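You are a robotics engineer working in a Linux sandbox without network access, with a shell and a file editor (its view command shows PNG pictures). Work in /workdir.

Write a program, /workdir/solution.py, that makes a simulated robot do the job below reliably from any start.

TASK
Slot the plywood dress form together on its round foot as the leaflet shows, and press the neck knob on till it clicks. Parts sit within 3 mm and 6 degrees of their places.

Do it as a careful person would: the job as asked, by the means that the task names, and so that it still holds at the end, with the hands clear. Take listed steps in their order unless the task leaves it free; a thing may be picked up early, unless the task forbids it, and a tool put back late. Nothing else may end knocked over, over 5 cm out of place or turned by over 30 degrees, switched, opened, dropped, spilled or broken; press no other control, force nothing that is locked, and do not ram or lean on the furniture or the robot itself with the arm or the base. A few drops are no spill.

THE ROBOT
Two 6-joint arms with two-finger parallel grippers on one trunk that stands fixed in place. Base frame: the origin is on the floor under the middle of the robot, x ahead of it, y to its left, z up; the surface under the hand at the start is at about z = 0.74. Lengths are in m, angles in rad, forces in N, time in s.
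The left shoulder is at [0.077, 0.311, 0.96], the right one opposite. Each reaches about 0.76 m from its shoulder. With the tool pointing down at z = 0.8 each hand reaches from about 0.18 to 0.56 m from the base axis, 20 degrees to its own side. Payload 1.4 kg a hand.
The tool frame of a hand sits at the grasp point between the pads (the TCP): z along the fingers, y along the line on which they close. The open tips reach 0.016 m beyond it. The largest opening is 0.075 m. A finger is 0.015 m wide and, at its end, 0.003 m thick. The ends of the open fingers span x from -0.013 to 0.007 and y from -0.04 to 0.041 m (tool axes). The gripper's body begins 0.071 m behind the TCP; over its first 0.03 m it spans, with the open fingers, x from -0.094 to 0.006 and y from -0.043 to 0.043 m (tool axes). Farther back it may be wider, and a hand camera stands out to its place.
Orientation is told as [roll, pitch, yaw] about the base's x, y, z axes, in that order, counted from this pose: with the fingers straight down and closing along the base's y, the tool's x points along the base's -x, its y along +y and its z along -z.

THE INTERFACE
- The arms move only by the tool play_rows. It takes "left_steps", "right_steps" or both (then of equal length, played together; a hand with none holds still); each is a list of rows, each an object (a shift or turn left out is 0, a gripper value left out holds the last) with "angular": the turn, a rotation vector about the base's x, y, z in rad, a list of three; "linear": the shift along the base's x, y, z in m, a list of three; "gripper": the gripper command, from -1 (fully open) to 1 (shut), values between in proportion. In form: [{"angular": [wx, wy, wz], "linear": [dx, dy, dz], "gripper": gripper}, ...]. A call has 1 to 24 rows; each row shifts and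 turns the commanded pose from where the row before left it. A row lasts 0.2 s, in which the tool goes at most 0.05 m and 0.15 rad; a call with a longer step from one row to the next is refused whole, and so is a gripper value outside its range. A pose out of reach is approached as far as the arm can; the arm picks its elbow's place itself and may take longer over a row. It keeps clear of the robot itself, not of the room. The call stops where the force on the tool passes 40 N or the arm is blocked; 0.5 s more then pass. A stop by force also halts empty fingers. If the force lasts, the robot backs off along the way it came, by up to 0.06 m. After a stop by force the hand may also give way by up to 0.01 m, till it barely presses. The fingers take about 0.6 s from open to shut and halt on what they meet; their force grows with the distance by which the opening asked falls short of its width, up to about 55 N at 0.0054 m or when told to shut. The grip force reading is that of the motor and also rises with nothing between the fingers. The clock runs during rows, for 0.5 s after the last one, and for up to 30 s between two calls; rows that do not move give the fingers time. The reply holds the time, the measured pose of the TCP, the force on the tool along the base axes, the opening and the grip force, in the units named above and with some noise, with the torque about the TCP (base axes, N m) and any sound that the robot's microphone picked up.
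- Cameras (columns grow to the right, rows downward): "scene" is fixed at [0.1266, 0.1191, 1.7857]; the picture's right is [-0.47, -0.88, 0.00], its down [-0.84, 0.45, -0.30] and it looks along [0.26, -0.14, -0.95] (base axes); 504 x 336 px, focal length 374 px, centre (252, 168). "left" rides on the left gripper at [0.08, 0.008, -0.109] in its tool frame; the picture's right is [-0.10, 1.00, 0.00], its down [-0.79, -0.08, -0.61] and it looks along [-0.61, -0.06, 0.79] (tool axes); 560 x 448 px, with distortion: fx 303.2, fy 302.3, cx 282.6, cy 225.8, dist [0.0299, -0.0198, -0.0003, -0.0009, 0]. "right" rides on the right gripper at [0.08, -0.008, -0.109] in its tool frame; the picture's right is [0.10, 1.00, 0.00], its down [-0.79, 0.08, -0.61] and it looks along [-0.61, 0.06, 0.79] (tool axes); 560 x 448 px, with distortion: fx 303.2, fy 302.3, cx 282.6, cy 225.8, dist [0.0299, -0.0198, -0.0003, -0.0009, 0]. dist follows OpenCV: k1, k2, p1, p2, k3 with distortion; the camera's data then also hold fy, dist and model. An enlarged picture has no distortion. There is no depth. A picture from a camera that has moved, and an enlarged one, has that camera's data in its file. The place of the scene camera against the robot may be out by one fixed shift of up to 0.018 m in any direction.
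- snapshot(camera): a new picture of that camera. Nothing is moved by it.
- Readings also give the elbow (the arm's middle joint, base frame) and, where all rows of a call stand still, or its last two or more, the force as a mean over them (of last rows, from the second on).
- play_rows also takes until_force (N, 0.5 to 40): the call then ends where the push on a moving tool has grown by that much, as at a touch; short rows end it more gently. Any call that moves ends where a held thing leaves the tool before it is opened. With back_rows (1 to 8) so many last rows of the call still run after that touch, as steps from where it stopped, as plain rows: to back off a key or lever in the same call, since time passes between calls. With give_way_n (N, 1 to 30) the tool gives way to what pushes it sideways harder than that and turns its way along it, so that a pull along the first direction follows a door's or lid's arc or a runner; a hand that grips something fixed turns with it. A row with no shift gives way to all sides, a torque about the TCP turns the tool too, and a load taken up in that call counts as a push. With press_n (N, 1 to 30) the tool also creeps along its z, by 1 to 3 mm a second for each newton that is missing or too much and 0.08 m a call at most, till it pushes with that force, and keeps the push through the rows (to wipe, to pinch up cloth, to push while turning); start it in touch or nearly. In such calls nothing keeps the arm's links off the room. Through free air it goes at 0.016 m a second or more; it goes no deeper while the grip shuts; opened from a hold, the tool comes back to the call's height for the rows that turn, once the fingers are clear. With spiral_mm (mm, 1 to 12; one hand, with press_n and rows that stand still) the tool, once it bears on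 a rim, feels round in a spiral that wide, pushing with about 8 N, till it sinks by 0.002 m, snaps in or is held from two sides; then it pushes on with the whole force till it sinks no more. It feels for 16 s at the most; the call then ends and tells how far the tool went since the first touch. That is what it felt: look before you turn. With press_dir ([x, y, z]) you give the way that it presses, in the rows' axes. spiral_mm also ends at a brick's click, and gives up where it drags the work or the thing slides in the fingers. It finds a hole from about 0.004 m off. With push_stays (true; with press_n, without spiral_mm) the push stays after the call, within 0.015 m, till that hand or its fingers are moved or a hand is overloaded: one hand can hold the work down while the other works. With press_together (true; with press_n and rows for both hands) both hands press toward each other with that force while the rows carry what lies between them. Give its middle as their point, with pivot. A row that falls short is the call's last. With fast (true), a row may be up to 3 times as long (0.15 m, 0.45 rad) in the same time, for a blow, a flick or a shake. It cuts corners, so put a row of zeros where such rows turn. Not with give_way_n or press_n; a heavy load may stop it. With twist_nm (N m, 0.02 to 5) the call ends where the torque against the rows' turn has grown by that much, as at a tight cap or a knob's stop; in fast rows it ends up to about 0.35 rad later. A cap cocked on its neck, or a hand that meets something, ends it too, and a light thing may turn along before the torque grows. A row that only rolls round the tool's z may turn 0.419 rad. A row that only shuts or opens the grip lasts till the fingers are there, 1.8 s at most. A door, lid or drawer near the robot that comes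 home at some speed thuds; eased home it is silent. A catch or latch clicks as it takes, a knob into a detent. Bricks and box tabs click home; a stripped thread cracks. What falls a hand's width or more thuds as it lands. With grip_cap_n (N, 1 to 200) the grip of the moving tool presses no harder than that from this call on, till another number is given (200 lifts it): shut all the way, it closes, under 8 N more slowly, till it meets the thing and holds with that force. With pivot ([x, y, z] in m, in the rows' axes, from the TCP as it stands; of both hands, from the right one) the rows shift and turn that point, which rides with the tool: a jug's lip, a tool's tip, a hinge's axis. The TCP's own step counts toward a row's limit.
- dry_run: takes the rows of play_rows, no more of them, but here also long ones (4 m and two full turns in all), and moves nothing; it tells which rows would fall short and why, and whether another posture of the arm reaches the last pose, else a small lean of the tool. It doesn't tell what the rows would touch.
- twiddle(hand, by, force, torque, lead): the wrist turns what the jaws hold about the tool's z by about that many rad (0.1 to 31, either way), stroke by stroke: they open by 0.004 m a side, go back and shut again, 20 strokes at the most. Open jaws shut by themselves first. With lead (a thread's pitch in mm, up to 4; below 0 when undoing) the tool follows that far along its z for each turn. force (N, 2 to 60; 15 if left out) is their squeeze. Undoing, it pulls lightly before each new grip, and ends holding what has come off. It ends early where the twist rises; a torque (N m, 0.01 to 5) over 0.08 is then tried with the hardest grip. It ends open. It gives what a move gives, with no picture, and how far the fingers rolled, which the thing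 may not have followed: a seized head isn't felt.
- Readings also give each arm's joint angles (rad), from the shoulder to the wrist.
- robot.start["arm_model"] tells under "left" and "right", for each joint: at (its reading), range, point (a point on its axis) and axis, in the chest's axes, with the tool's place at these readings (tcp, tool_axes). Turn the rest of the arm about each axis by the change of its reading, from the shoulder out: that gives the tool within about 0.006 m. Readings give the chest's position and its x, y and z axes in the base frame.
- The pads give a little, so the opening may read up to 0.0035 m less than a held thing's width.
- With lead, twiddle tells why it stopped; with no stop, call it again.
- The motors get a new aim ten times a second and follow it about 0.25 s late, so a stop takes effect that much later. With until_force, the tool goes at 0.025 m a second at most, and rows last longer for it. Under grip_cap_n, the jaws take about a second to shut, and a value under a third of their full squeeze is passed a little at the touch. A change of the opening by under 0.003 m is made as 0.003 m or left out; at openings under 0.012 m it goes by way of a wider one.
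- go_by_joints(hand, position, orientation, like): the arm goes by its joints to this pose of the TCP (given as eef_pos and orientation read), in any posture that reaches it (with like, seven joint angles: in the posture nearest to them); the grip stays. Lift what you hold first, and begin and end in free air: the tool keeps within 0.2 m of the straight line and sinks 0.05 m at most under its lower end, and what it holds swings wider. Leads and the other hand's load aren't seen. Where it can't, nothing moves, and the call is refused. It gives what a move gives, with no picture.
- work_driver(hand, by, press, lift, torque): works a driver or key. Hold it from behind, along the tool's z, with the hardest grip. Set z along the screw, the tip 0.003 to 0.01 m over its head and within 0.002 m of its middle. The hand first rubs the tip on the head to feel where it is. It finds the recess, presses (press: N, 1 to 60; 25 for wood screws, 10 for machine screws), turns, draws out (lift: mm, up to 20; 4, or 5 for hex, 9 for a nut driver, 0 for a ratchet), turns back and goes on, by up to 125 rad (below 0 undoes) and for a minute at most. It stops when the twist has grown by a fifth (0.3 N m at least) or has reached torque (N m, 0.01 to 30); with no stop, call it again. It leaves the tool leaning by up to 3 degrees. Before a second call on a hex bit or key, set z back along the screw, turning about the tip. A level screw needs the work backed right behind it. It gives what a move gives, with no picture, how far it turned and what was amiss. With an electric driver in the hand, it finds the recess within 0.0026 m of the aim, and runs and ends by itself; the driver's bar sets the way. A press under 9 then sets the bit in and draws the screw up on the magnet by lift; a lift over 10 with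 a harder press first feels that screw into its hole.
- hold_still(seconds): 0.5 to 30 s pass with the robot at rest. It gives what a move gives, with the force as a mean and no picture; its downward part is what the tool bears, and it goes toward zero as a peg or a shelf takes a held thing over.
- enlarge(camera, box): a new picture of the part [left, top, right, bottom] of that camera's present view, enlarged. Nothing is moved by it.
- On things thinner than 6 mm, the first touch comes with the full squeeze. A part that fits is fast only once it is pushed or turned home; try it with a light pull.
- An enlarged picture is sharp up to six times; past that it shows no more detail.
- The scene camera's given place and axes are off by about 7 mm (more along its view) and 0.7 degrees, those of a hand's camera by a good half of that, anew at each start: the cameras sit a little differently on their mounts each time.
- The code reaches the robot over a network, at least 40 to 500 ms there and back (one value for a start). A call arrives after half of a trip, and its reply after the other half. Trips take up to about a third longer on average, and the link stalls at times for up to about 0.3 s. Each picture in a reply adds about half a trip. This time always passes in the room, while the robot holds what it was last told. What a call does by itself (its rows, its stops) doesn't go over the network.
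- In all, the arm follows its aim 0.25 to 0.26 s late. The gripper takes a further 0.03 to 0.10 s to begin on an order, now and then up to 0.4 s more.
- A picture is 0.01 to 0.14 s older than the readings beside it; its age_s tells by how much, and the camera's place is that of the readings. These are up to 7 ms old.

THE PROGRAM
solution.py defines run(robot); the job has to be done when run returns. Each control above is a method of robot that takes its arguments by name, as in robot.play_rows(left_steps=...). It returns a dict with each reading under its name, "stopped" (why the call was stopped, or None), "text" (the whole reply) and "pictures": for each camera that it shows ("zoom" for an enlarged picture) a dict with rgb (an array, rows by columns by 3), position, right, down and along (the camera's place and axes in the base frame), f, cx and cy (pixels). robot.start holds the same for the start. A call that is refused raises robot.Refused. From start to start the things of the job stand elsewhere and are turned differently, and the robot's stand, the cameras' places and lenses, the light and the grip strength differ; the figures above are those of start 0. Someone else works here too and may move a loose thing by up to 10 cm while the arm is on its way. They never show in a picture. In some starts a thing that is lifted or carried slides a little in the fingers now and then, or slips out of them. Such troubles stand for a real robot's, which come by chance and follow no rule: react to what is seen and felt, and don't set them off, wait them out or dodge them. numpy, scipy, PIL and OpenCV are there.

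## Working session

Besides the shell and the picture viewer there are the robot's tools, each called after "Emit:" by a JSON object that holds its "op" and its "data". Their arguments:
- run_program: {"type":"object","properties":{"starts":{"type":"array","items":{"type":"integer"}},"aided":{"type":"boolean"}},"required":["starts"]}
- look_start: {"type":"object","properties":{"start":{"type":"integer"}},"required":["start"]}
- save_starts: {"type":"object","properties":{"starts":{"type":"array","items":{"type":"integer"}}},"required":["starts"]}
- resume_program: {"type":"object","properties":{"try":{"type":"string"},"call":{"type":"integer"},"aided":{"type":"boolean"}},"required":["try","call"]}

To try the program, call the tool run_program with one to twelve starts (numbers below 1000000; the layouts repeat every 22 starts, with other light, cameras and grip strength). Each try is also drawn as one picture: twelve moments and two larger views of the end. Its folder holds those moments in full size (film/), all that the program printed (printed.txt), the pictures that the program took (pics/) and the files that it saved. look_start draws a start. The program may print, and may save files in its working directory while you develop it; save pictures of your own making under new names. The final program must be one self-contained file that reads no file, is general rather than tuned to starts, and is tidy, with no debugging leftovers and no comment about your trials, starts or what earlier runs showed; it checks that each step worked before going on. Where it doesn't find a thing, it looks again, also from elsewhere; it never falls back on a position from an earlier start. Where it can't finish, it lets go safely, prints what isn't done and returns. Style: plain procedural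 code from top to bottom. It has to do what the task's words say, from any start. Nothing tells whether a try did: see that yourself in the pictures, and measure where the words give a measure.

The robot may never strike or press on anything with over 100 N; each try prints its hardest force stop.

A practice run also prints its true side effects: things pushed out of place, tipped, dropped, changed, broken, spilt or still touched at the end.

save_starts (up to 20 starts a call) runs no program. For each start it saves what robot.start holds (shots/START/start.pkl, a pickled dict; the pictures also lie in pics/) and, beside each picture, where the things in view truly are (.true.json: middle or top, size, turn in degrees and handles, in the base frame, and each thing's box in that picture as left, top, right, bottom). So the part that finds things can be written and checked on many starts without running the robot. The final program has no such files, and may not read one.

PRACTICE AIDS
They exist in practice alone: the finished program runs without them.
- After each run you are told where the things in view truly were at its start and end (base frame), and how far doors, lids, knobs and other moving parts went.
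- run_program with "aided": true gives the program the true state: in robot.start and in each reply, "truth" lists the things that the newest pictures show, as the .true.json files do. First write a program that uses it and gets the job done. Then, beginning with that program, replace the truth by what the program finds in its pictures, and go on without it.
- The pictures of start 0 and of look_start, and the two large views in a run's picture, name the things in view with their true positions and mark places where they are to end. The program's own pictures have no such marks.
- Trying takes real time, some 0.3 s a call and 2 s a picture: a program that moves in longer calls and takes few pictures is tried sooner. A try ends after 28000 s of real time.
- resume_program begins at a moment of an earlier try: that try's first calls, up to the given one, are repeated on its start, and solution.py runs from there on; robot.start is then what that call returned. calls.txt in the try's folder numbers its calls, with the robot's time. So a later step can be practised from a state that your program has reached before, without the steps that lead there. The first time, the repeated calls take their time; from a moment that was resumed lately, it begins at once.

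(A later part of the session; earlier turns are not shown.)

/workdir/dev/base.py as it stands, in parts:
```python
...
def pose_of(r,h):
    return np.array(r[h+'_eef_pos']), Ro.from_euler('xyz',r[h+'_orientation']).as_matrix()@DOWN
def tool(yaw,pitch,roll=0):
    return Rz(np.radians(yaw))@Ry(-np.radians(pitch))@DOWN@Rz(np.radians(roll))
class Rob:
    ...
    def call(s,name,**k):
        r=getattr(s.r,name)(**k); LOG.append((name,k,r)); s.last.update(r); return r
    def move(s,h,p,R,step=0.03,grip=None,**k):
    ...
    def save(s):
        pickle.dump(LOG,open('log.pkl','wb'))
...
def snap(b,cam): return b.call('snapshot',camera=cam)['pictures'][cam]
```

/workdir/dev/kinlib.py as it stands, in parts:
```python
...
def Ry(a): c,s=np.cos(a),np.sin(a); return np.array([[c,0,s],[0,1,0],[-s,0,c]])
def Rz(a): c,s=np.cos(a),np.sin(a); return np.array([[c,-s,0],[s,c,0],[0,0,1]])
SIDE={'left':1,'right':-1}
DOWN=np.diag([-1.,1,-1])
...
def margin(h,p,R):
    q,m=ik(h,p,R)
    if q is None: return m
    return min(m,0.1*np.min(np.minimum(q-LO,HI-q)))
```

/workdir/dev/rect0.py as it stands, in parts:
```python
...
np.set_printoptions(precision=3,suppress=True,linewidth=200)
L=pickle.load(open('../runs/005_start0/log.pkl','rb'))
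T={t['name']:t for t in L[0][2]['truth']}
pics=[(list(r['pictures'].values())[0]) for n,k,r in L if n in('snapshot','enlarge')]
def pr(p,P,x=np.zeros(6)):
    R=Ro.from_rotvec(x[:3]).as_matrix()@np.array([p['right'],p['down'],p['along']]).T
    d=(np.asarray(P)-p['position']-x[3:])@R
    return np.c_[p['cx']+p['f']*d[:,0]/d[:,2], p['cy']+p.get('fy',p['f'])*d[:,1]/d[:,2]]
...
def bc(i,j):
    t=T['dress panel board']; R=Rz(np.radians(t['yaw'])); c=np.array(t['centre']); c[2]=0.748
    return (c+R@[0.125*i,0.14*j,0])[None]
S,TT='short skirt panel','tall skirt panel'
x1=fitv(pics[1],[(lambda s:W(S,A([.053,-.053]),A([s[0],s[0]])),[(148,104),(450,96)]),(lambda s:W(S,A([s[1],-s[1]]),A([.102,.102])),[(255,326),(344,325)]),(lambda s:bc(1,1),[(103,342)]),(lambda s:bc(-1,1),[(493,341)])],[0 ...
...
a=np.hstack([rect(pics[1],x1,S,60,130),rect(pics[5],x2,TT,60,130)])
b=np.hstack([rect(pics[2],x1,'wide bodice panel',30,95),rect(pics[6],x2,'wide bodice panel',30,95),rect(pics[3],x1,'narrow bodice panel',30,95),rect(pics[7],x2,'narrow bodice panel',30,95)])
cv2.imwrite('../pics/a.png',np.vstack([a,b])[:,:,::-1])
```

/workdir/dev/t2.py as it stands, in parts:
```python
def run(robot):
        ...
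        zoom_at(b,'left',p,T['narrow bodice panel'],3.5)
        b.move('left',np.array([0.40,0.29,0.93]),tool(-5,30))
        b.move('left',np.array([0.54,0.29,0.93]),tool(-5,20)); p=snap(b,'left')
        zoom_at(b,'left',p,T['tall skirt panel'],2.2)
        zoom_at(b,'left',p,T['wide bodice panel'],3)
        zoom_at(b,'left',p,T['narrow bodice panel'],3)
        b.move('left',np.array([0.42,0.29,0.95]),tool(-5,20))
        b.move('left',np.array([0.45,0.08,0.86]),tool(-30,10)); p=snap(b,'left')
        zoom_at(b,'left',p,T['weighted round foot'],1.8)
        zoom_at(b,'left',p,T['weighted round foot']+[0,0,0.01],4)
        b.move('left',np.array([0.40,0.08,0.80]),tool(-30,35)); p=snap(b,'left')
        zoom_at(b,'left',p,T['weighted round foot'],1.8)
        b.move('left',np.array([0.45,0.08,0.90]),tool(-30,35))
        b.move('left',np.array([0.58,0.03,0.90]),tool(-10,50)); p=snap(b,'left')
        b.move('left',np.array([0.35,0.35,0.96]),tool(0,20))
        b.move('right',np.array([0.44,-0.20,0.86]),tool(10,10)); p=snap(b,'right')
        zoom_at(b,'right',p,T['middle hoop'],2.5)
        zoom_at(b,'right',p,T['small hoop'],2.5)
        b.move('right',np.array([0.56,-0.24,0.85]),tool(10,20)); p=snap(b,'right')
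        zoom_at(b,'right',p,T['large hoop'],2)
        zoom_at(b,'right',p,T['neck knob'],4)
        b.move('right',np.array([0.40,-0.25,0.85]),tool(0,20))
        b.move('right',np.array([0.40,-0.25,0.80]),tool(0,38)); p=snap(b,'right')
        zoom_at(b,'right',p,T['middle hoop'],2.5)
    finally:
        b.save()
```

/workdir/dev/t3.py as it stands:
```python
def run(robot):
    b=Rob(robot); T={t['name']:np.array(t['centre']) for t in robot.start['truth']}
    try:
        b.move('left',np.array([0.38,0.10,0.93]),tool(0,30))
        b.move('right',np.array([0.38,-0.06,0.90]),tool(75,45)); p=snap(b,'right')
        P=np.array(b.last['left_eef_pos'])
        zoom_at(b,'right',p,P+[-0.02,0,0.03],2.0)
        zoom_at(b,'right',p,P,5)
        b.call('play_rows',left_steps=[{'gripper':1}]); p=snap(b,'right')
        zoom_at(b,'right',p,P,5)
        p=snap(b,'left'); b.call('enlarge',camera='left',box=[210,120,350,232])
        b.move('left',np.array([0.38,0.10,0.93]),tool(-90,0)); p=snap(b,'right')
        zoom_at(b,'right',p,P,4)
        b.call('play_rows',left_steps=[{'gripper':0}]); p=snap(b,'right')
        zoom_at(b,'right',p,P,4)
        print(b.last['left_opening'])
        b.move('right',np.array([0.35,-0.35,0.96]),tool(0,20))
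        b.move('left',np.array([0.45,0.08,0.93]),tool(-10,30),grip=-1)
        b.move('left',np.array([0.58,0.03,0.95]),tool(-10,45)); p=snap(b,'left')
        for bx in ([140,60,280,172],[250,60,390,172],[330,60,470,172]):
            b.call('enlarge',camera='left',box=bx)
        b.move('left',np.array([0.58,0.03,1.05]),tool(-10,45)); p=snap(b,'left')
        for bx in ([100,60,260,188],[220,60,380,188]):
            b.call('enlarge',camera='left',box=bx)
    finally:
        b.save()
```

View /workdir/pics/a.png

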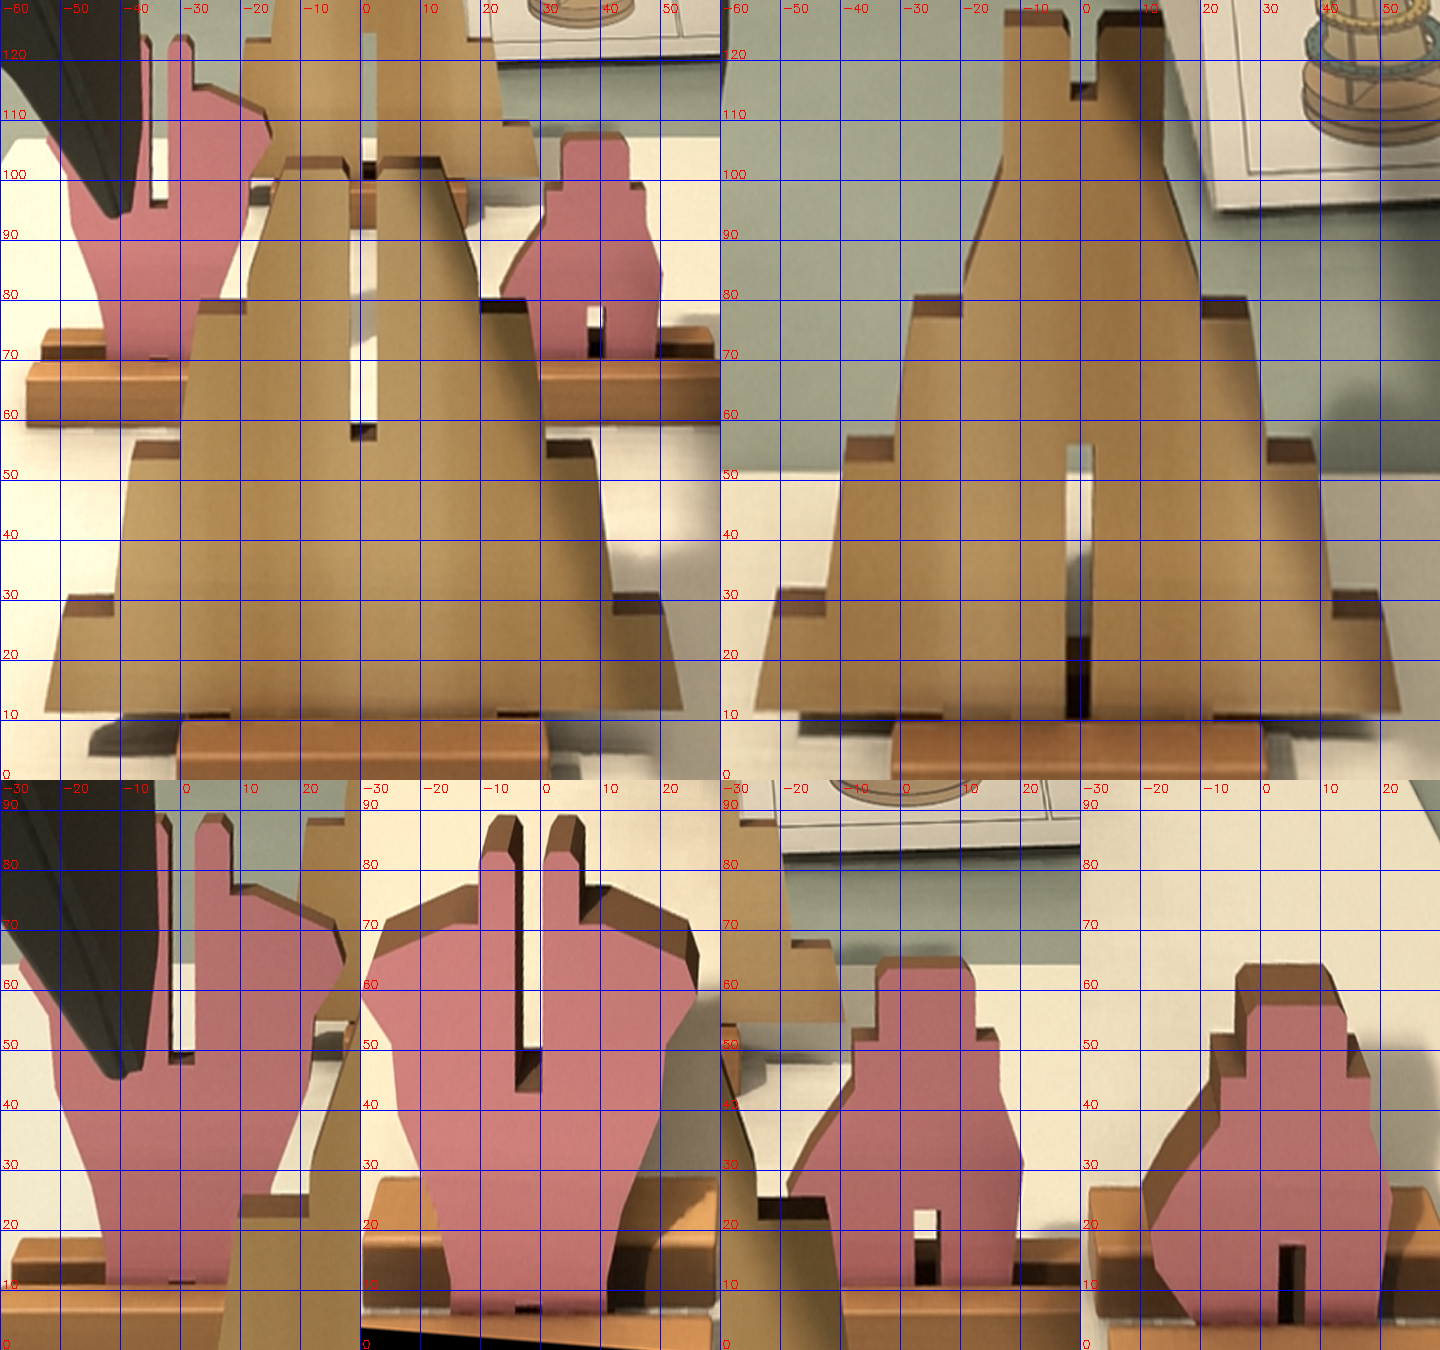

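```bash
cd /workdir/dev
cat > geo.py <<'EOF'
import numpy as np
import cv2
from scipy.spatial import ConvexHull
from scipy.spatial.transform import Rotation

MM = 0.001


def unit(v):
    return v / np.maximum(np.linalg.norm(v, axis=-1, keepdims=True), 1e-12)


def turn(axis, degrees):
    return Rotation.from_rotvec(np.radians(degrees) * unit(np.asarray(axis, float))).as_matrix()


def pose(rotation=np.eye(3), place=(0, 0, 0)):
    T = np.eye(4)
    T[:3, :3], T[:3, 3] = rotation, place
    return T


def inverse(T):
    return pose(T[:3, :3].T, -T[:3, :3].T @ T[:3, 3])


def apply(T, points):
    return np.asarray(points) @ T[:3, :3].T + T[:3, 3]


def from_twist(v):
    return pose(Rotation.from_rotvec(v[:3]).as_matrix(), v[3:])


def to_twist(T):
    return np.r_[Rotation.from_matrix(T[:3, :3]).as_rotvec(), T[:3, 3]]


def adjoint(T):
    A = np.zeros((6, 6))
    A[:3, :3] = A[3:, 3:] = T[:3, :3]
    A[3:, :3] = np.cross(T[:3, 3], T[:3, :3].T).T
    return A


X, Y, Z = np.eye(3)
UPRIGHT = np.array([X, Z, -Y]).T


def circle(radius, count=48):
    a = np.arange(count) * 2 * np.pi / count
    return np.c_[np.cos(a), np.sin(a)] * np.reshape(radius, (-1, 1))


def mirrored(half):
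    half = np.array(half, float)
    return np.r_[half, half[::-1] * [-1, 1]]


def rectangle(a, b, middle=(0, 0)):
    return np.array([[-a, -b], [a, -b], [a, b], [-a, b]], float) + middle


def slab(loops, low, high, axes=np.eye(3)):
    """A solid cut from sheet, with a signed distance map of its outline (outer loop first)."""
    corner = loops[0].min(0) - 12
    size = loops[0].max(0) + 12 - corner
    cell = max(0.25, size.max() / 600)
    mask = np.zeros((size[::-1] / cell).astype(int) + 1, np.uint8)
    cv2.fillPoly(mask, [np.round((loop - corner) / cell * 16).astype(np.int32) for loop in loops], 1, shift=4)
    field = (cv2.distanceTransform(1 - mask, cv2.DIST_L2, 5) - cv2.distanceTransform(mask, cv2.DIST_L2, 5)) * cell
    return dict(axes=axes, field=field * MM, corner=corner * MM, cell=cell * MM,
                low=np.r_[loops[0].min(0), low] * MM, high=np.r_[loops[0].max(0), high] * MM)


def rim(loop, height, side, step, axes=np.eye(3)):
    """Edge samples of a loop on the face that looks along side * z: point, tangent, both normals, crease."""
    rows = []
    for a, b in zip(loop, np.roll(loop, -1, 0)):
        length = np.linalg.norm(b - a)
        t = (b - a) / max(length, 1e-9)
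        count = int(round(length / step + 0.15))
        for k in range(count):
            p = (a + (b - a) * (k + 0.5) / count) * MM
            rows.append(np.r_[axes @ [*p, height * MM], axes @ [*t, 0], axes @ [0, 0, side], axes @ [t[1], -t[0], 0], 1])
    return np.array(rows).reshape(-1, 13)


def skin(solid, side, step):
    """Points well inside one face of a slab, with their normal."""
    u, v = (g.ravel() for g in np.meshgrid(*[np.arange(solid['low'][i], solid['high'][i], step * MM) for i in (0, 1)]))
    inside = field_at(solid, np.c_[u, v]) < -1.5 * MM
    w = np.full(inside.sum(), solid['high' if side > 0 else 'low'][2])
    return np.c_[np.c_[u[inside], v[inside], w] @ solid['axes'].T, np.tile(solid['axes'][:, 2] * side, (len(w), 1))]


def field_at(solid, points):
    index = np.round((points[..., :2] - solid['corner']) / solid['cell']).astype(int)
    rows, columns = solid['field'].shape
    return solid['field'][np.clip(index[..., 1], 0, rows - 1), np.clip(index[..., 0], 0, columns - 1)]


def sheet_part(loops, low, high, colour, axes=np.eye(3), step=1.6):
    solid = slab(loops, low, high, axes)
    edges = [rim(loop, w, side, step, axes) for loop in loops for w, side in ((low, -1), (high, 1))]
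    return dict(solids=[solid], edges=np.concatenate(edges), colour=colour,
                skin=np.r_[skin(solid, 1, 2 * step), skin(solid, -1, 2 * step)])


def turned_part(profile, creases, colour, count=36):
    """A solid of revolution; the profile (radius, height) runs counter-clockwise round its wall."""
    profile = np.array(profile, float) * MM
    along = unit(np.diff(profile, axis=0))
    normal = np.c_[along[:, 1], -along[:, 0]]
    edges, points = [], []
    for angle in np.arange(count) * 360 / count:
        R, half = turn(Z, angle), turn(Z, 180 / count)
        for i in range(len(along)):
            n, t = R @ [normal[i, 0], 0, normal[i, 1]], R @ [along[i, 0], 0, along[i, 1]]
            if i:
                before = R @ [normal[i - 1, 0], 0, normal[i - 1, 1]]
                edges.append(np.r_[R @ [profile[i, 0], 0, profile[i, 1]], R @ Y, before, n, i in creases])
            pieces = max(1, int(np.linalg.norm(profile[i + 1] - profile[i]) / 0.002))
            for k in range(pieces if abs(normal[i, 1]) < 0.99 and normal[i, 0] > 0 else 0):
                r, h = profile[i] + (profile[i + 1] - profile[i]) * (k + 0.5) / pieces
                edges.append(np.r_[R @ [r, 0, h], t, half @ n, half.T @ n, 0])
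                if k % 2 == 0:
                    points.append(np.r_[R @ [r, 0, h], n])
    return dict(edges=np.array(edges), skin=np.array(points), colour=colour, solids=[])


def hidden_by_slab(solid, points, eye, margin):
    """Which of the points have the slab between them and the eye (all in the part's frame)."""
    p = points @ solid['axes']
    d = eye @ solid['axes'] - p
    d[np.abs(d) < 1e-9] = 1e-9
    a, b = (solid['low'] - margin - p) / d, (solid['high'] + margin - p) / d
    enter, leave = np.maximum(np.minimum(a, b).max(1), 0), np.minimum(np.maximum(a, b).min(1), 1)
    hidden = enter < leave
    t = enter[hidden, None] + (leave - enter)[hidden, None] * np.linspace(0, 1, 14)
    hidden[hidden] = (field_at(solid, p[hidden, None] + t[..., None] * d[hidden, None]) < margin - 0.2 * MM).any(1)
    return hidden


def hidden_by_hull(planes, points, eye, margin):
    height = points @ planes[:, :3].T + planes[:, 3] - margin
    slope = (eye - points) @ planes[:, :3].T
    slope[np.abs(slope) < 1e-9] = 1e-9
    t = -height / slope
    return np.where(slope < 0, t, 0).max(1) < np.where(slope > 0, t, 1).min(1)


def make_view(picture, camera):
    """A picture without distortion, in log brightness and colour, with its gradients."""
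    rgb, f = picture['rgb'], picture['f']
    if 'dist' in picture:
        lens = np.array([[f, 0, picture['cx']], [0, picture['fy'], picture['cy']], [0, 0, 1]])
        ideal = lens.copy()
        ideal[1, 1] = f
        rgb = cv2.undistort(rgb, lens, np.array(picture['dist']), None, ideal)
    level = cv2.GaussianBlur(np.log(rgb.astype(np.float32) + 20), (0, 0), 0.9)
    r, g, b = cv2.split(level)
    tone = cv2.merge([(r + g + b) / 3, 1.5 * (r - g), 1.2 * (g - b)])
    gradient = [cv2.Sobel(tone, cv2.CV_32F, *order, ksize=3, scale=1 / 8) for order in ((1, 0), (0, 1))]
    return dict(camera=camera, rgb=rgb, f=f, centre=np.array([picture['cx'], picture['cy']]) - 0.5,
                size=np.array(rgb.shape[1::-1]), gx=gradient[0], gy=gradient[1],
                told=pose(Rotation.from_matrix(np.array([picture[k] for k in ('right', 'down', 'along')]).T).as_matrix(),
                          picture['position']))


def project(view, points):
    return points[..., :2] / np.maximum(points[..., 2:], 0.01) * view['f'] + view['centre']


def sample(image, pixels):
    pixels = pixels.astype(np.float32)
    return cv2.remap(image, pixels[..., 0], pixels[..., 1], cv2.INTER_LINEAR)


def image_normals(points, tangents):
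    t = tangents[:, :2] * points[:, 2:] - points[:, :2] * tangents[:, 2:]
    return unit(np.c_[-t[:, 1], t[:, 0]])


def edge_candidates(view, pixels, normals, reach):
    """The three best edges along each normal: their offsets in pixels and their worth from 0 to 1."""
    steps = np.arange(-reach - 1, reach + 2)
    places = pixels[:, None] + normals[:, None] * steps[:, None]
    gx, gy = sample(view['gx'], places), sample(view['gy'], places)
    nx, ny = normals[:, 0, None, None], normals[:, 1, None, None]
    across, along = np.linalg.norm(gx * nx + gy * ny, axis=2), np.linalg.norm(gy * nx - gx * ny, axis=2)
    a, b, c = across[:, :-2], across[:, 1:-1], across[:, 2:]
    clean = np.maximum(b - 1.5 * along[:, 1:-1] - 0.006, 0)
    worth = np.where((b > a) & (b >= c), clean / (clean + 0.025), 0)
    offset = steps[1:-1] + 0.5 * (a - c) / np.minimum(a - 2 * b + c, -1e-9)
    best = np.argsort(-worth, axis=1)[:, :3]
    worth = np.take_along_axis(worth, best, 1)
    return np.where(worth > 0, np.take_along_axis(offset, best, 1), 0), worth


def edge_distances(view):
    """For twelve directions, the distance of each pixel from the nearest edge that runs that way."""
    if 'distances' not in view:
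        gx, gy = view['gx'], view['gy']
        xx, xy, yy = (gx * gx).sum(2), (gx * gy).sum(2), (gy * gy).sum(2)
        angle, strength = 0.5 * np.arctan2(2 * xy, xx - yy), np.sqrt(xx + yy)
        grid = np.dstack(np.meshgrid(*map(np.arange, view['size'])))
        across = np.dstack([np.cos(angle), np.sin(angle)])
        ridge = (strength > 0.02) & (strength >= sample(strength, grid + across)) & (strength > sample(strength, grid - across))
        maps = []
        for k in range(12):
            like = np.abs((angle - k * np.pi / 12 + np.pi / 2) % np.pi - np.pi / 2) < 0.3
            maps.append(cv2.distanceTransform((~(ridge & like)).astype(np.uint8), cv2.DIST_L2, 3))
        view['distances'] = np.minimum(np.array(maps), 99)
    return view['distances']
EOF
cat > shapes0.py <<'EOF'
from geo import *
P0=dict(
 tab=22.,tabc=1.,th=12.,w0=53.,w1=50.,h1=28.,r1=41.5,v1=4.,w2=38.5,h2=54.,r2=30.5,v2=4.,w3=27.5,h3=78.,r3=19.5,v3=4.,w4=13.,h4=102.,
 sl=2.2,ch=1.,hs=57.,hs2=57.,h5=126.,h6=114.,
 b0=13.,bs=12.,b1u=13.,b1h=12.,b2u=14.,b2h=20.,b3u=21.5,b3h=44.,b4u=23.,b4h=56.,b5u=27.,b5h=64.,b6u=25.,b6h=70.,nk=8.,b7h=76.,nc=1.5,b8h=88.,bt=48.,
 n0=13.,ns=24.,n1u=20.,n1h=14.,n2u=23.,n2h=26.,n3u=19.,n3h=36.,n4u=12.,n4h=44.,n5u=12.,n5h=52.,n6h=64.,
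 m0=13.,m1u=15.,m1h=18.,m2u=16.,m2h=32.,m3u=12.3,m3h=44.,m4u=12.,
 fr=59.,fr2=60.,fh=8.,cl=23.,cw=2.9,
 t=2.)
def outlines(p):
    g=type('g',(),p)
    side=[(g.tab-g.tabc,0),(g.tab,g.tabc),(g.tab,g.th),(g.w0,g.th),(g.w1,g.h1),(g.r1,g.h1),(g.r1,g.h1+g.v1),(g.w2,g.h2),(g.r2,g.h2),(g.r2,g.h2+g.v2),(g.w3,g.h3),(g.r3,g.h3),(g.r3,g.h3+g.v3),(g.w4,g.h4)]
    up=lambda top,d:[(g.sl+g.ch,top),(g.sl,top-g.ch),(g.sl,d)]
    dn=lambda d:[(g.sl,d),(g.sl,g.ch),(g.sl+g.ch,0)]
    o={}
    o['short']=mirrored(side+up(g.h4,g.hs))
    o['tall']=mirrored(dn(g.hs2)+side+[(g.w4,g.h5)]+up(g.h5,g.h6))
    o['wide']=mirrored(dn(g.bs)+[(g.b0,0),(g.b1u,g.b1h),(g.b2u,g.b2h),(g.b3u,g.b3h),(g.b4u,g.b4h),(g.b5u,g.b5h),(g.b6u,g.b6h),(g.nk,g.b7h),(g.nk,g.b8h-g.nc),(g.nk-g.nc,g.b8h)]+up(g.b8h,g.bt))
    neck=[(g.nk,g.n5h),(g.nk,g.n6h-g.nc),(g.nk-g.nc,g.n6h)]
    f=np.array(dn(g.ns)+[(g.n0,0),(g.n1u,g.n1h),(g.n2u,g.n2h),(g.n3u,g.n3h),(g.n4u,g.n4h),(g.n5u,g.n5h)]+neck)
    b=np.array(dn(g.ns)+[(g.m0,0),(g.m1u,g.m1h),(g.m2u,g.m2h),(g.m3u,g.m3h),(g.m4u,g.n5h)]+neck)
    o['narrow']=np.r_[f*[1,1],b[::-1]*[-1,1]]
    return o
def cross(l,w):
    arm=np.array([(w,w),(l,w),(l,-w)],float)
    return np.concatenate([arm@turn(Z,-90*k)[:2,:2].T for k in range(4)])
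def hoop(ro,ri,depth=1.5):
    a=(np.arange(96)%4)/4
    return [circle(ro-depth*(1-np.sin(np.pi*a)),96),circle(ri,48)[::-1]]
def parts(p=P0):
    g=type('g',(),p); M={}
    for k,o in outlines(p).items(): M[k]=sheet_part([o],-g.t,g.t,'pink' if k in('wide','narrow') else 'tan',UPRIGHT)
    top=[circle(g.fr,96),cross(g.cl,g.cw)]; s=slab(top,-14,0)
    M['foot']=dict(solids=[s,slab([circle(g.fr2,96)],-22,-14)],edges=np.r_[rim(top[0],0,1,3),rim(top[1],0,1,1.6),rim(circle(g.fr2,96),-22,-1,3)],skin=skin(s,1,6),colour='orange')
    for k,ro in (('large',54),('middle',43),('small',32)): M[k]=sheet_part(hoop(ro,ro-12),0,4,k,step=2.4)
    b=rectangle(125,140); s=slab([b],-8,0)
    M['rack']=dict(solids=[s],edges=rim(b,0,1,6),skin=skin(s,1,20),colour='white'); M['tray']=M['rack']
    return M
if __name__=='__main__':
    for k,m in parts().items(): print(k,m['edges'].shape,m['skin'].shape)
EOF
python3 shapes0.py
```

```text
short (606, 13) (1096, 6)
tall (724, 13) (1180, 6)
wide (444, 13) (468, 6)
narrow (294, 13) (274, 6)
foot (312, 13) (274, 6)
large (576, 13) (236, 6)
middle (384, 13) (182, 6)
small (288, 13) (112, 6)
rack (178, 13) (156, 6)
tray (178, 13) (156, 6)
```

```bash
cd /workdir/dev; cat > est0.py <<'EOF'
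from geo import *
rng=np.random.default_rng(0)
def new_world(models): return dict(bodies={},x=np.zeros(0),P=np.zeros((0,0)),models=models)
def put(world,name,local,spread,parent=None,model=None):
    if name not in world['bodies']:
        n=len(world['x']); world['x']=np.r_[world['x'],np.zeros(6)]; world['P']=np.pad(world['P'],(0,6))
        world['bodies'][name]=dict(slot=slice(n,n+6))
    b=world['bodies'][name]; s=b['slot']
    b.update(local=local,parent=parent,model=model); world['x'][s]=0; world['P'][s]=0; world['P'][:,s]=0
    world['P'][s,s]=np.diag(np.r_[np.radians(spread[:3]),np.array(spread[3:])*MM]**2)
def frame(world,name):
    if name is None: return np.eye(4),np.zeros((6,len(world['x'])))
    b=world['bodies'][name]; T,J=frame(world,b['parent'])
    T=T@b['local']@from_twist(world['x'][b['slot']]); J[:,b['slot']]+=adjoint(T)
    return T,J
def where(world,name): return frame(world,name)[0]
def covered(world,view,name,points,lifted):
    C=where(world,view['camera']); T=where(world,name); P=apply(T,lifted)
    hid=np.zeros(len(points),bool)
    for o,b in world['bodies'].items():
        if b['model']:
            Ti=inverse(where(world,o))
            for s in world['models'][b['model']]['solids']:
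                hid|=hidden_by_slab(s,apply(Ti,P),apply(Ti,C[:3,3]),0 if o==name else 0.7*MM)
    return hid
def seen_edges(world,view,name):
    E=world['models'][world['bodies'][name]['model']]['edges']
    T=inverse(where(world,view['camera']))@where(world,name); eye=inverse(T)[:3,3]
    d=unit(eye-E[:,:3]); a=(d*E[:,6:9]).sum(1)>0; b=(d*E[:,9:12]).sum(1)>0
    pc=apply(T,E[:,:3]); uv=project(view,pc)
    ok=((a!=b)|(a&b&(E[:,12]>0)))&(pc[:,2]>0.03)&(uv>4).all(1)&(uv<view['size']-5).all(1)&(np.abs((d*E[:,3:6]).sum(1))<0.97)
    idx=np.nonzero(ok)[0]; E=E[idx]
    return idx[~covered(world,view,name,E[:,:3],E[:,:3]+0.4*MM*(E[:,6:9]+E[:,9:12]))]
def relative(world,view,name):
    C,Jc=frame(world,view['camera']); T,Jo=frame(world,name)
    return inverse(C)@T, adjoint(inverse(T))@(Jo-Jc)
def search(world,view,name,count=3000):
    """best twist of the body against the camera"""
    E=world['models'][world['bodies'][name]['model']]['edges'][seen_edges(world,view,name)]
    if len(E)<30: return None,0
    E=E[np.linspace(0,len(E)-1,min(len(E),160)).astype(int)]
    T,D=relative(world,view,name); S=D@world['P']@D.T; L=np.linalg.cholesky(S+1e-12*np.eye(6))
    pc=apply(T,E[:,:3]); nrm=image_normals(pc,E[:,3:6]@T[:3,:3].T)
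    bins=np.round(np.arctan2(nrm[:,1],nrm[:,0])/(np.pi/12)).astype(int)%12
    maps=edge_distances(view)
    def pixels(z):
        v=z@L.T; R=T[:3,:3]@Rotation.from_rotvec(v[:,:3]).as_matrix()
        return project(view,E[:,:3]@R.transpose(0,2,1)+(v[:,3:]@T[:3,:3].T+T[:3,3])[:,None])
    def score(z,sigma):
        uv=np.round(pixels(z)).astype(int); ins=(uv>=0).all(2)&(uv<view['size']).all(2)
        uv=np.clip(uv,0,view['size']-1); d=maps[bins,uv[...,1],uv[...,0]]
        return np.where(ins,1/(1+(d/sigma)**2),0.15).mean(1)-0.004*(z*z).sum(1)
    J=(pixels(np.eye(6)*0.01)-pixels(np.zeros((1,6)))).reshape(6,-1)*100
    w,V=np.linalg.eigh(J@J.T/len(E)); px=np.sqrt(np.maximum(w,1e-9))
    sigma=max(1.5,px.max()/7)
    z=rng.normal(size=(count,6))@(V*np.minimum(1.3,px/sigma/2)).T
    s=score(z,sigma); z=z[np.argsort(-s)[:24]]
    while True:
        for _ in range(2):
            t=z[:,None]+rng.normal(size=(len(z),40,6))@(V*np.minimum(0.5,0.5*sigma/px)).T; t[:,0]=z
            s=score(t.reshape(-1,6),sigma).reshape(len(z),-1); z=t[np.arange(len(z)),s.argmax(1)]; s=s.max(1)
        if sigma<=1.5: break
        z=z[np.argsort(-s)[:max(6,len(z)*2//3)]]; sigma=max(1.5,sigma*0.6)
    v=L@z[s.argmax()]
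    world['x']=world['x']+world['P']@D.T@np.linalg.solve(S+1e-12*np.eye(6),v)
    return v,s.max()
def residuals(world,view,name,idx,reach):
    E=world['models'][world['bodies'][name]['model']]['edges'][idx]
    T,D=relative(world,view,name); pc=apply(T,E[:,:3]); uv=project(view,pc); n=image_normals(pc,E[:,3:6]@T[:3,:3].T)
    g=np.c_[n,-(n*pc[:,:2]).sum(1)/pc[:,2]]*view['f']/pc[:,2:]@T[:3,:3]
    off,worth=edge_candidates(view,uv,n,reach)
    return np.c_[np.cross(E[:,:3],g),g],D,off,worth,g
def weigh(off,worth,sigma):
    w=worth*np.exp(-0.5*(off/sigma)**2); tot=w.sum(1)
    return (w*off).sum(1)/(tot+1e-9),tot/(tot+0.15)
def refine(world,links,x0,sigmas=(3,2,1.4,1,1,0.8,0.8)):
    Pi=np.linalg.inv(world['P']); q={}
    for it,sg in enumerate(sigmas):
        if it in (0,3): idx=[seen_edges(world,v,n) for v,n in links]
        A=Pi.copy(); b=Pi@(x0-world['x'])
        for (v,n),i in zip(links,idx):
            if len(i)<8: continue
            H,D,off,worth,g=residuals(world,v,n,i,int(2.5*sg+1)); r,w=weigh(off,worth,sg)
            q[id(v),n]=(len(i),np.round(w.mean(),2),np.round(np.sqrt((w*r*r).sum()/w.sum()),2)); w=w/1.5**2
            A+=D.T@(H.T*w)@H@D; b+=D.T@(H.T@(w*r))
        world['x']=world['x']+np.linalg.solve(A,b)
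    return np.linalg.inv(A),q
def draw(world,view,names,s=1):
    im=cv2.resize(view['rgb'],None,fx=s,fy=s,interpolation=cv2.INTER_CUBIC)
    for n in names:
        E=world['models'][world['bodies'][n]['model']]['edges'][seen_edges(world,view,n)]
        for u,v in project(view,apply(relative(world,view,n)[0],E[:,:3])): cv2.circle(im,(int(((u+.5)*s-.5)*16),int(((v+.5)*s-.5)*16)),8,(0,0,255),-1,cv2.LINE_AA,4)
    return im[::-1,::-1] if view['size'][0]==560 else im
NAMES={'weighted round foot':'foot','short skirt panel':'short','tall skirt panel':'tall','wide bodice panel':'wide','narrow bodice panel':'narrow','large hoop':'large','middle hoop':'middle','small hoop':'small','dress panel board':'rack','dress hoop board':'tray','neck knob':'knob'}
def truth_world(truth,models):
    w=new_world(models)
    for t in truth:
        n=NAMES.get(t['name'])
        if n not in models: continue
        z={'foot':0.762,'large':0.756,'middle':0.756,'small':0.756}.get(n,0.748)
        T=pose(turn(Z,t['yaw']),[*t['centre'][:2],z])
        if n=='narrow': T=T@pose(turn(Z,180),[0.0035,0,0])
        sp=(0.01,0.01,0.3,0.4,0.4,0.05)
        if n in('short','tall','wide','narrow'): sp=(1,0.05,0.4,0.4,0.4,0.05)
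        if n in('large','middle','small'): sp=(0.01,0.01,4,0.4,0.4,0.05)
        put(w,n,T,sp,model=n)
    return w
def looks_of(L):
    """group pictures by camera pose"""
    out=[]; last={}
    for n,k,r in L:
        last.update({a:b for a,b in r.items() if a!='pictures'})
        if n in('snapshot','enlarge'):
            p=list(r['pictures'].values())[0]; cam=k['camera']
            if not out or out[-1]['cam']!=cam or np.abs(out[-1]['pics'][0]['position']-p['position']).max()>5e-4: out.append(dict(cam=cam,pics=[],read=dict(last)))
            out[-1]['pics'].append(p)
    return out
EOF
cat > f1.py <<'EOF'
import pickle,time
from est0 import *
import shapes0
np.set_printoptions(precision=2,suppress=True,linewidth=200)
L=pickle.load(open('../runs/005_start0/log.pkl','rb'))
w=truth_world(L[0][2]['truth'],shapes0.parts()); ims=[]
names=[n for n in w['bodies']]; links=[]
for i,lk in enumerate(looks_of(L)):
    t0=time.time()
    vs=[make_view(p,f'c{i}') for p in lk['pics']]
    put(w,f'c{i}',vs[0]['told'],(3,3,3,6,6,6)); x0=w['x'].copy()
    order=sorted([n for n in names if n not in('rack','tray')],key=lambda n:-len(seen_edges(w,vs[0],n))/np.linalg.norm(where(w,n)[:3,3]-vs[0]['told'][:3,3])**2*(3 if n=='foot' else 1))
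    v,s=search(w,vs[0],order[0])
    P,q=refine(w,[(vs[0],order[0])],x0)
    P,q=refine(w,[(vs[0],n) for n in names],x0,(6,4,3,2,1.4,1))
    lks=[(v,n) for v in vs for n in names]
    P,q=refine(w,lks,x0); links+=lks
    d=inverse(vs[0]['told'])@where(w,f'c{i}'); e=to_twist(d)
    print(i,lk['cam'],order[0],round(s,2),np.degrees(e[:3]),e[3:]*1000,round(time.time()-t0,1),[(k[1],*map(float,a)) for k,a in q.items() if k[0]==id(vs[0])])
    ims.append(draw(w,vs[0],names))
pickle.dump((w,links),open('w5.pkl','wb'))
cv2.imwrite('../pics/a.png',np.vstack([np.hstack(ims[:3]),np.hstack([ims[3],ims[5],ims[6]])])[:,:,::-1])
EOF
python3 f1.py
```

```text
0 left short 0.75 [-1.48  0.34 -4.16] [-1.67  3.39  0.22] 0.5 [('foot', 175.0, 0.7, 0.74), ('short', 372.0, 0.66, 0.34), ('tall', 380.0, 0.64, 0.44), ('wide', 269.0, 0.52, 0.66), ('narrow', 168.0, 0.51, 0.62), ('large', 84.0, 0.36, 0.5), ('rack', 94.0, 0.82, 0.19), ('tray', 47.0, 0.73, 0.73)]
1 left tall 0.73 [-0.99  0.1  -4.43] [2.16 4.03 1.71] 0.4 [('tall', 481.0, 0.66, 0.36), ('wide', 269.0, 0.72, 0.47), ('narrow', 179.0, 0.58, 0.37), ('rack', 66.0, 0.84, 0.16), ('tray', 10.0, 0.76, 0.17)]
2 left foot 0.77 [-0.69  0.63 -3.95] [-2.27  2.26  0.52] 0.4 [('foot', 251.0, 0.67, 0.66), ('narrow', 49.0, 0.39, 0.75), ('large', 420.0, 0.07, 0.82), ('middle', 281.0, 0.59, 0.5), ('small', 208.0, 0.26, 0.62), ('rack', 48.0, 0.71, 0.71), ('tray', 144.0, 0.55, 0.4), ('tall', 8.0, 0.08, 1.15)]
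3 left foot 0.76 [-0.56  0.68 -3.7 ] [-2.56  3.25 -2.23] 0.3 [('foot', 255.0, 0.63, 0.61), ('large', 380.0, 0.25, 0.68), ('middle', 255.0, 0.57, 0.66), ('small', 196.0, 0.04, 0.75), ('rack', 54.0, 0.82, 0.29), ('tray', 143.0, 0.62, 0.36)]
4 left large 0.76 [ 0.08  0.55 -3.58] [ 0.74  3.97 -1.34] 0.3 [('large', 166.0, 0.69, 0.35), ('tray', 39.0, 0.79, 0.26)]
5 right foot 0.73 [ 2.06 -0.2  -1.84] [-3.23  5.03  3.82] 0.4 [('foot', 186.0, 0.61, 0.88), ('large', 419.0, 0.53, 0.54), ('middle', 285.0, 0.7, 0.48), ('small', 205.0, 0.42, 0.62), ('rack', 38.0, 0.59, 0.49), ('tray', 161.0, 0.6, 0.26)]
6 right large 0.75 [ 2.38  0.34 -1.67] [-0.21  4.09  5.2 ] 0.3 [('large', 416.0, 0.69, 0.44), ('small', 138.0, 0.63, 0.51), ('tray', 93.0, 0.65, 0.37)]
7 right middle 0.76 [ 2.05 -0.07 -1.96] [-2.53  1.96  5.85] 0.3 [('large', 392.0, 0.61, 0.56), ('middle', 276.0, 0.7, 0.39), ('small', 203.0, 0.41, 0.68), ('tray', 150.0, 0.54, 0.28)]
```

View /workdir/pics/a.png

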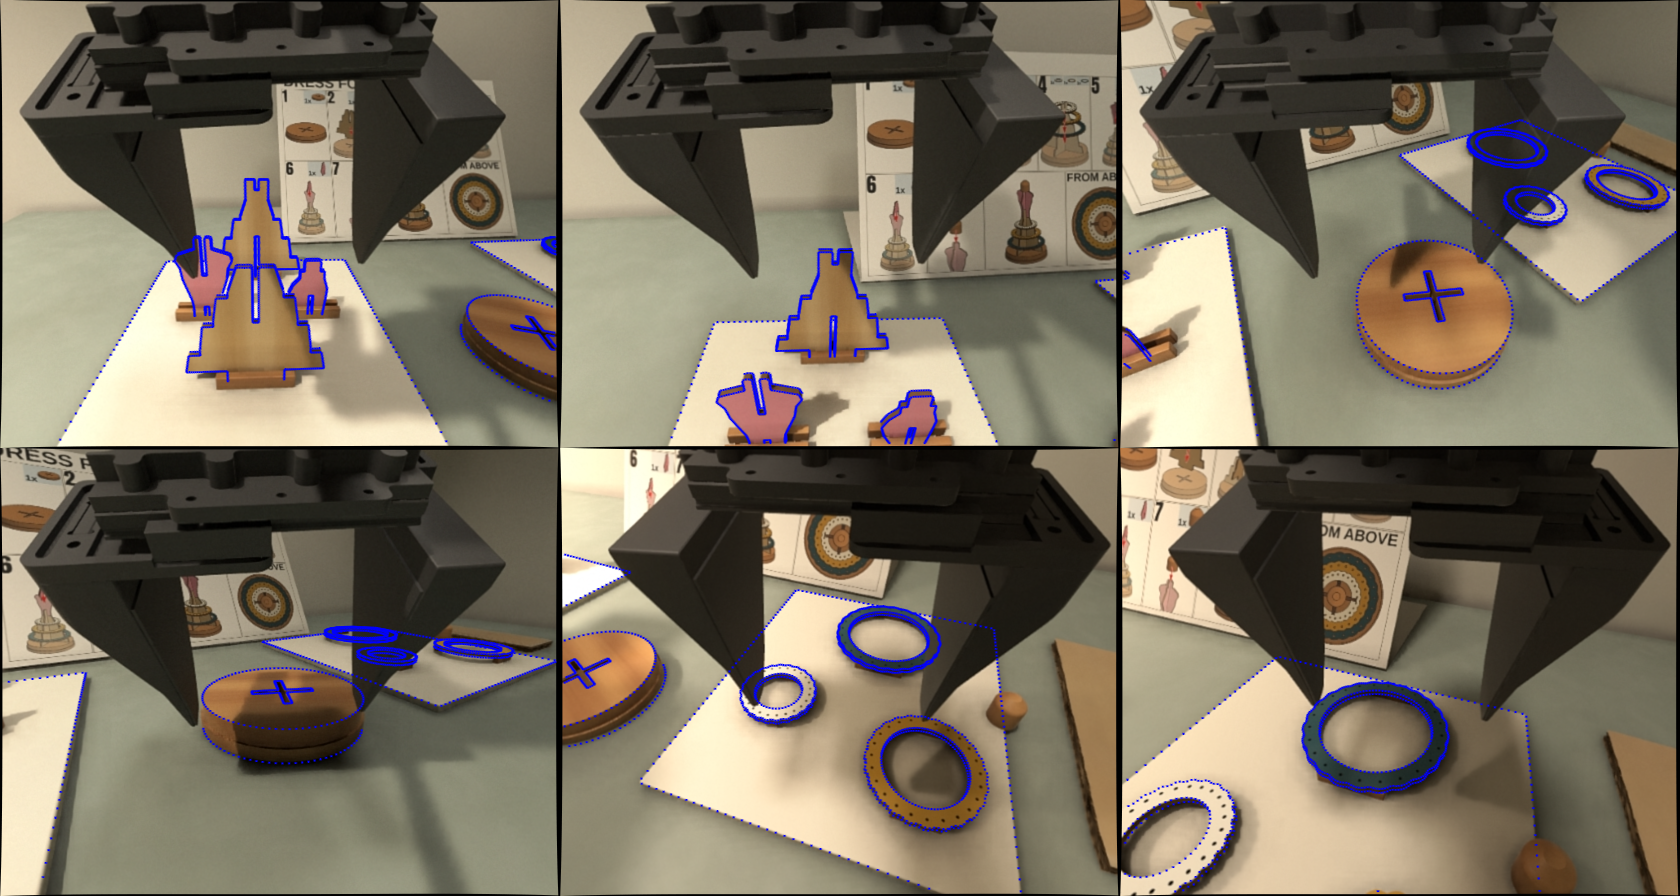

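```bash
cd /workdir/dev; cat > t4.py <<'EOF'
def run(robot):
    b=Rob(robot); T={t['name']:np.array(t['centre']) for t in robot.start['truth']}
    rng=np.random.default_rng(1)
    import io,contextlib
    def cam(h,p,R):
        s=SIDE[h]; c=p+R@[0.08,0.008*s,-0.109]
        return c,R@np.array([[-0.1*s,1,0],[-0.79,-0.08*s,-0.61],[-0.61,-0.06*s,0.79]]).T
    def vis(h,p,R,P):
        c,Rc=cam(h,p,R); d=(P-c)@Rc
        return d[2]>0.1 and d[2]<0.36 and abs(d[0]/d[2])<0.55 and -0.55<d[1]/d[2]<-0.1
    try:
      with contextlib.redirect_stdout(io.StringIO()):
        for h in ('left','right'):
            s=SIDE[h]; b.move(h,np.array([0.30,0.42*s,0.98]),tool(0,15))
        for h in ('left','right'):
            s=SIDE[h]
            for g in (-1,0,1):
                b.call('play_rows',**{h+'_steps':[{'gripper':g}]}); snap(b,h)
            n=0
            tg=[T['weighted round foot']]*2+([T['short skirt panel'],T['tall skirt panel']] if s>0 else [T['large hoop'],T['middle hoop']])
            while n<16:
                p=np.array([rng.uniform(0.3,0.62),s*rng.uniform(-0.08,0.35),rng.uniform(0.92 if s>0 else 0.84,0.98)])
                R=tool(-s*rng.uniform(-40,90),rng.uniform(-10,45),rng.uniform(-15,15))
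                p0,R0=pose_of(b.last,h); w=Ro.from_matrix(R@R0.T).as_rotvec()
                if not vis(h,p,R,tg[n%4]): continue
                if min(margin(h,p0+(p-p0)*t,Ro.from_rotvec(w*t).as_matrix()@R0) for t in np.linspace(0.1,1,10))<0.02: continue
                b.move(h,p,R); snap(b,h); n+=1
                if n in (4,8):
                    for d in ([0,0,.003],[0,0,-.003],[0,.003,0],[0,-.003,0]):
                        b.call('play_rows',**{h+'_steps':[{'linear':d}]}); snap(b,h)
            b.move(h,np.array([0.30,0.42*s,0.98]),tool(0,15))
    finally:
        b.save()
EOF
cat kinlib.py base.py t4.py > ../solution.py
```

```text
(no output)
```

Emit:
{"op": "run_program", "data": {"starts": [0,5,8], "aided": true}}

```text
start 0: the program ran to its end; ended at 171 s after 112 calls; force stops 0; side effects: none; picture: runs/007_start0/film.png
truly, at the start (base frame, m): weighted round foot middle [0.468, 0.033, 0.751], turned 66.0 degrees; short skirt panel middle [0.46, 0.295, 0.799], turned -95.0 degrees; tall skirt panel middle [0.615, 0.282, 0.811], turned -95.0 degrees; wide bodice panel middle [0.544, 0.338, 0.792], turned -95.0 degrees; narrow bodice panel middle [0.536, 0.237, 0.78], turned -95.0 degrees; large hoop middle [0.615, -0.211, 0.758], turned -91.0 degrees; middle hoop middle [0.474, -0.261, 0.758], turned -91.0 degrees; small hoop middle [0.505, -0.134, 0.758], turned -91.0 degrees; neck knob middle [0.547, -0.323, 0.761], turned -170.0 degrees; cardboard base middle [0.566, -0.428, 0.745], turned 91.0 degrees; dress panel board middle [0.52, 0.29, 0.75], turned -95.0 degrees; dress hoop board middle [0.545, -0.2, 0.748], turned -91.0 degrees
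truly, at the end (base frame, m): weighted round foot middle [0.468, 0.033, 0.751], turned 66.0 degrees; short skirt panel middle [0.46, 0.295, 0.799], turned -95.0 degrees; tall skirt panel middle [0.615, 0.282, 0.811], turned -95.0 degrees; wide bodice panel middle [0.544, 0.338, 0.792], turned -95.0 degrees; narrow bodice panel middle [0.536, 0.237, 0.78], turned -95.0 degrees; large hoop middle [0.615, -0.211, 0.758], turned -91.0 degrees; middle hoop middle [0.474, -0.261, 0.758], turned -91.0 degrees; small hoop middle [0.505, -0.134, 0.758], turned -91.0 degrees; neck knob middle [0.547, -0.323, 0.761], turned -170.0 degrees; dress panel board middle [0.52, 0.29, 0.75], turned -95.0 degrees; cardboard base middle [0.566, -0.428, 0.745], turned 91.0 degrees; dress hoop board middle [0.545, -0.2, 0.748], turned -91.0 degrees

start 5: the program ran to its end; ended at 170 s after 112 calls; force stops 0; side effects: none; picture: runs/007_start5/film.png
truly, at the start (base frame, m): weighted round foot middle [0.565, -0.014, 0.751], turned -140.0 degrees; short skirt panel middle [0.467, 0.247, 0.799], turned -91.0 degrees; tall skirt panel middle [0.622, 0.243, 0.811], turned -91.0 degrees; wide bodice panel middle [0.548, 0.295, 0.792], turned -91.0 degrees; narrow bodice panel middle [0.546, 0.194, 0.78], turned -91.0 degrees; large hoop middle [0.61, -0.265, 0.758], turned -90.0 degrees; middle hoop middle [0.47, -0.317, 0.758], turned -90.0 degrees; small hoop middle [0.5, -0.19, 0.758], turned -90.0 degrees; neck knob middle [0.566, -0.375, 0.761], turned -32.0 degrees; cardboard base middle [0.522, -0.495, 0.745], turned 78.0 degrees; dress panel board middle [0.527, 0.245, 0.75], turned -91.0 degrees
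truly, at the end (base frame, m): weighted round foot middle [0.565, -0.014, 0.751], turned -140.0 degrees; short skirt panel middle [0.467, 0.247, 0.799], turned -91.0 degrees; tall skirt panel middle [0.622, 0.243, 0.811], turned -91.0 degrees; wide bodice panel middle [0.548, 0.295, 0.792], turned -91.0 degrees; narrow bodice panel middle [0.546, 0.194, 0.78], turned -91.0 degrees; large hoop middle [0.61, -0.265, 0.758], turned -90.0 degrees; middle hoop middle [0.47, -0.317, 0.758], turned -90.0 degrees; small hoop middle [0.5, -0.19, 0.758], turned -90.0 degrees; neck knob middle [0.566, -0.375, 0.761], turned -32.0 degrees; cardboard base middle [0.522, -0.495, 0.745], turned 78.0 degrees; dress hoop board middle [0.54, -0.255, 0.748], turned -90.0 degrees; dress panel board middle [0.527, 0.245, 0.75], turned -91.0 degrees

start 8: the program ran to its end; ended at 112 s after 112 calls; force stops 0; side effects: none; picture: runs/007_start8/film.png
truly, at the start (base frame, m): weighted round foot middle [0.518, 0.025, 0.751], turned -72.0 degrees; short skirt panel middle [0.455, 0.262, 0.799], turned -91.0 degrees; tall skirt panel middle [0.61, 0.258, 0.811], turned -91.0 degrees; wide bodice panel middle [0.536, 0.31, 0.792], turned -91.0 degrees; narrow bodice panel middle [0.533, 0.209, 0.78], turned -91.0 degrees; large hoop middle [0.61, -0.215, 0.758], turned -90.0 degrees; middle hoop middle [0.47, -0.267, 0.758], turned -90.0 degrees; small hoop middle [0.5, -0.14, 0.758], turned -90.0 degrees; neck knob middle [0.554, -0.306, 0.761], turned 139.0 degrees; cardboard base middle [0.498, -0.429, 0.745], turned 100.0 degrees; dress panel board middle [0.515, 0.261, 0.75], turned -91.0 degrees; dress hoop board middle [0.54, -0.205, 0.748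], turned -90.0 degrees
truly, at the end (base frame, m): weighted round foot middle [0.518, 0.025, 0.751], turned -72.0 degrees; short skirt panel middle [0.455, 0.262, 0.799], turned -91.0 degrees; tall skirt panel middle [0.61, 0.258, 0.811], turned -91.0 degrees; wide bodice panel middle [0.536, 0.31, 0.792], turned -91.0 degrees; narrow bodice panel middle [0.533, 0.209, 0.78], turned -91.0 degrees; large hoop middle [0.61, -0.215, 0.758], turned -90.0 degrees; middle hoop middle [0.47, -0.267, 0.758], turned -90.0 degrees; small hoop middle [0.5, -0.14, 0.758], turned -90.0 degrees; neck knob middle [0.554, -0.306, 0.761], turned 139.0 degrees; cardboard base middle [0.498, -0.429, 0.745], turned 100.0 degrees; dress panel board middle [0.515, 0.261, 0.75], turned -91.0 degrees; dress hoop board middle [0.54, -0.205, 0.748], turned -90.0 degrees
```

```bash
cd /workdir/dev; cat > g1.py <<'EOF'
import pickle
from est0 import *
L=pickle.load(open('../runs/007_start8/log.pkl','rb'))
sn=[(k['camera'],r['pictures'][k['camera']]) for n,k,r in L if n=='snapshot']
ims=[]
for i in (0,1):
    v=make_view(sn[i][1],'c'); im=(255*(v['rgb']/255.)**0.5).astype(np.uint8)[150:448]
    im=cv2.resize(im,None,fx=2.5,fy=2.5,interpolation=cv2.INTER_CUBIC)
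    for u in range(0,560,20): cv2.line(im,(int(u*2.5+1),0),(int(u*2.5+1),8),(255,0,0)); cv2.putText(im,str(u),(int(u*2.5),20),0,0.4,(255,0,0))
    for u in range(160,448,20): cv2.line(im,(0,int((u-150)*2.5+1)),(8,int((u-150)*2.5+1)),(255,0,0)); cv2.putText(im,str(u),(10,int((u-150)*2.5+5)),0,0.4,(255,0,0))
    ims.append(im)
cv2.imwrite('../pics/a.png',np.vstack(ims)[:,:,::-1])
print([r['left_opening'] for n,k,r in L if n=='play_rows'][:6])
EOF
python3 g1.py
```

```text
[0.075, 0.075, 0.075, 0.0381, 0.0, 0.0]
```

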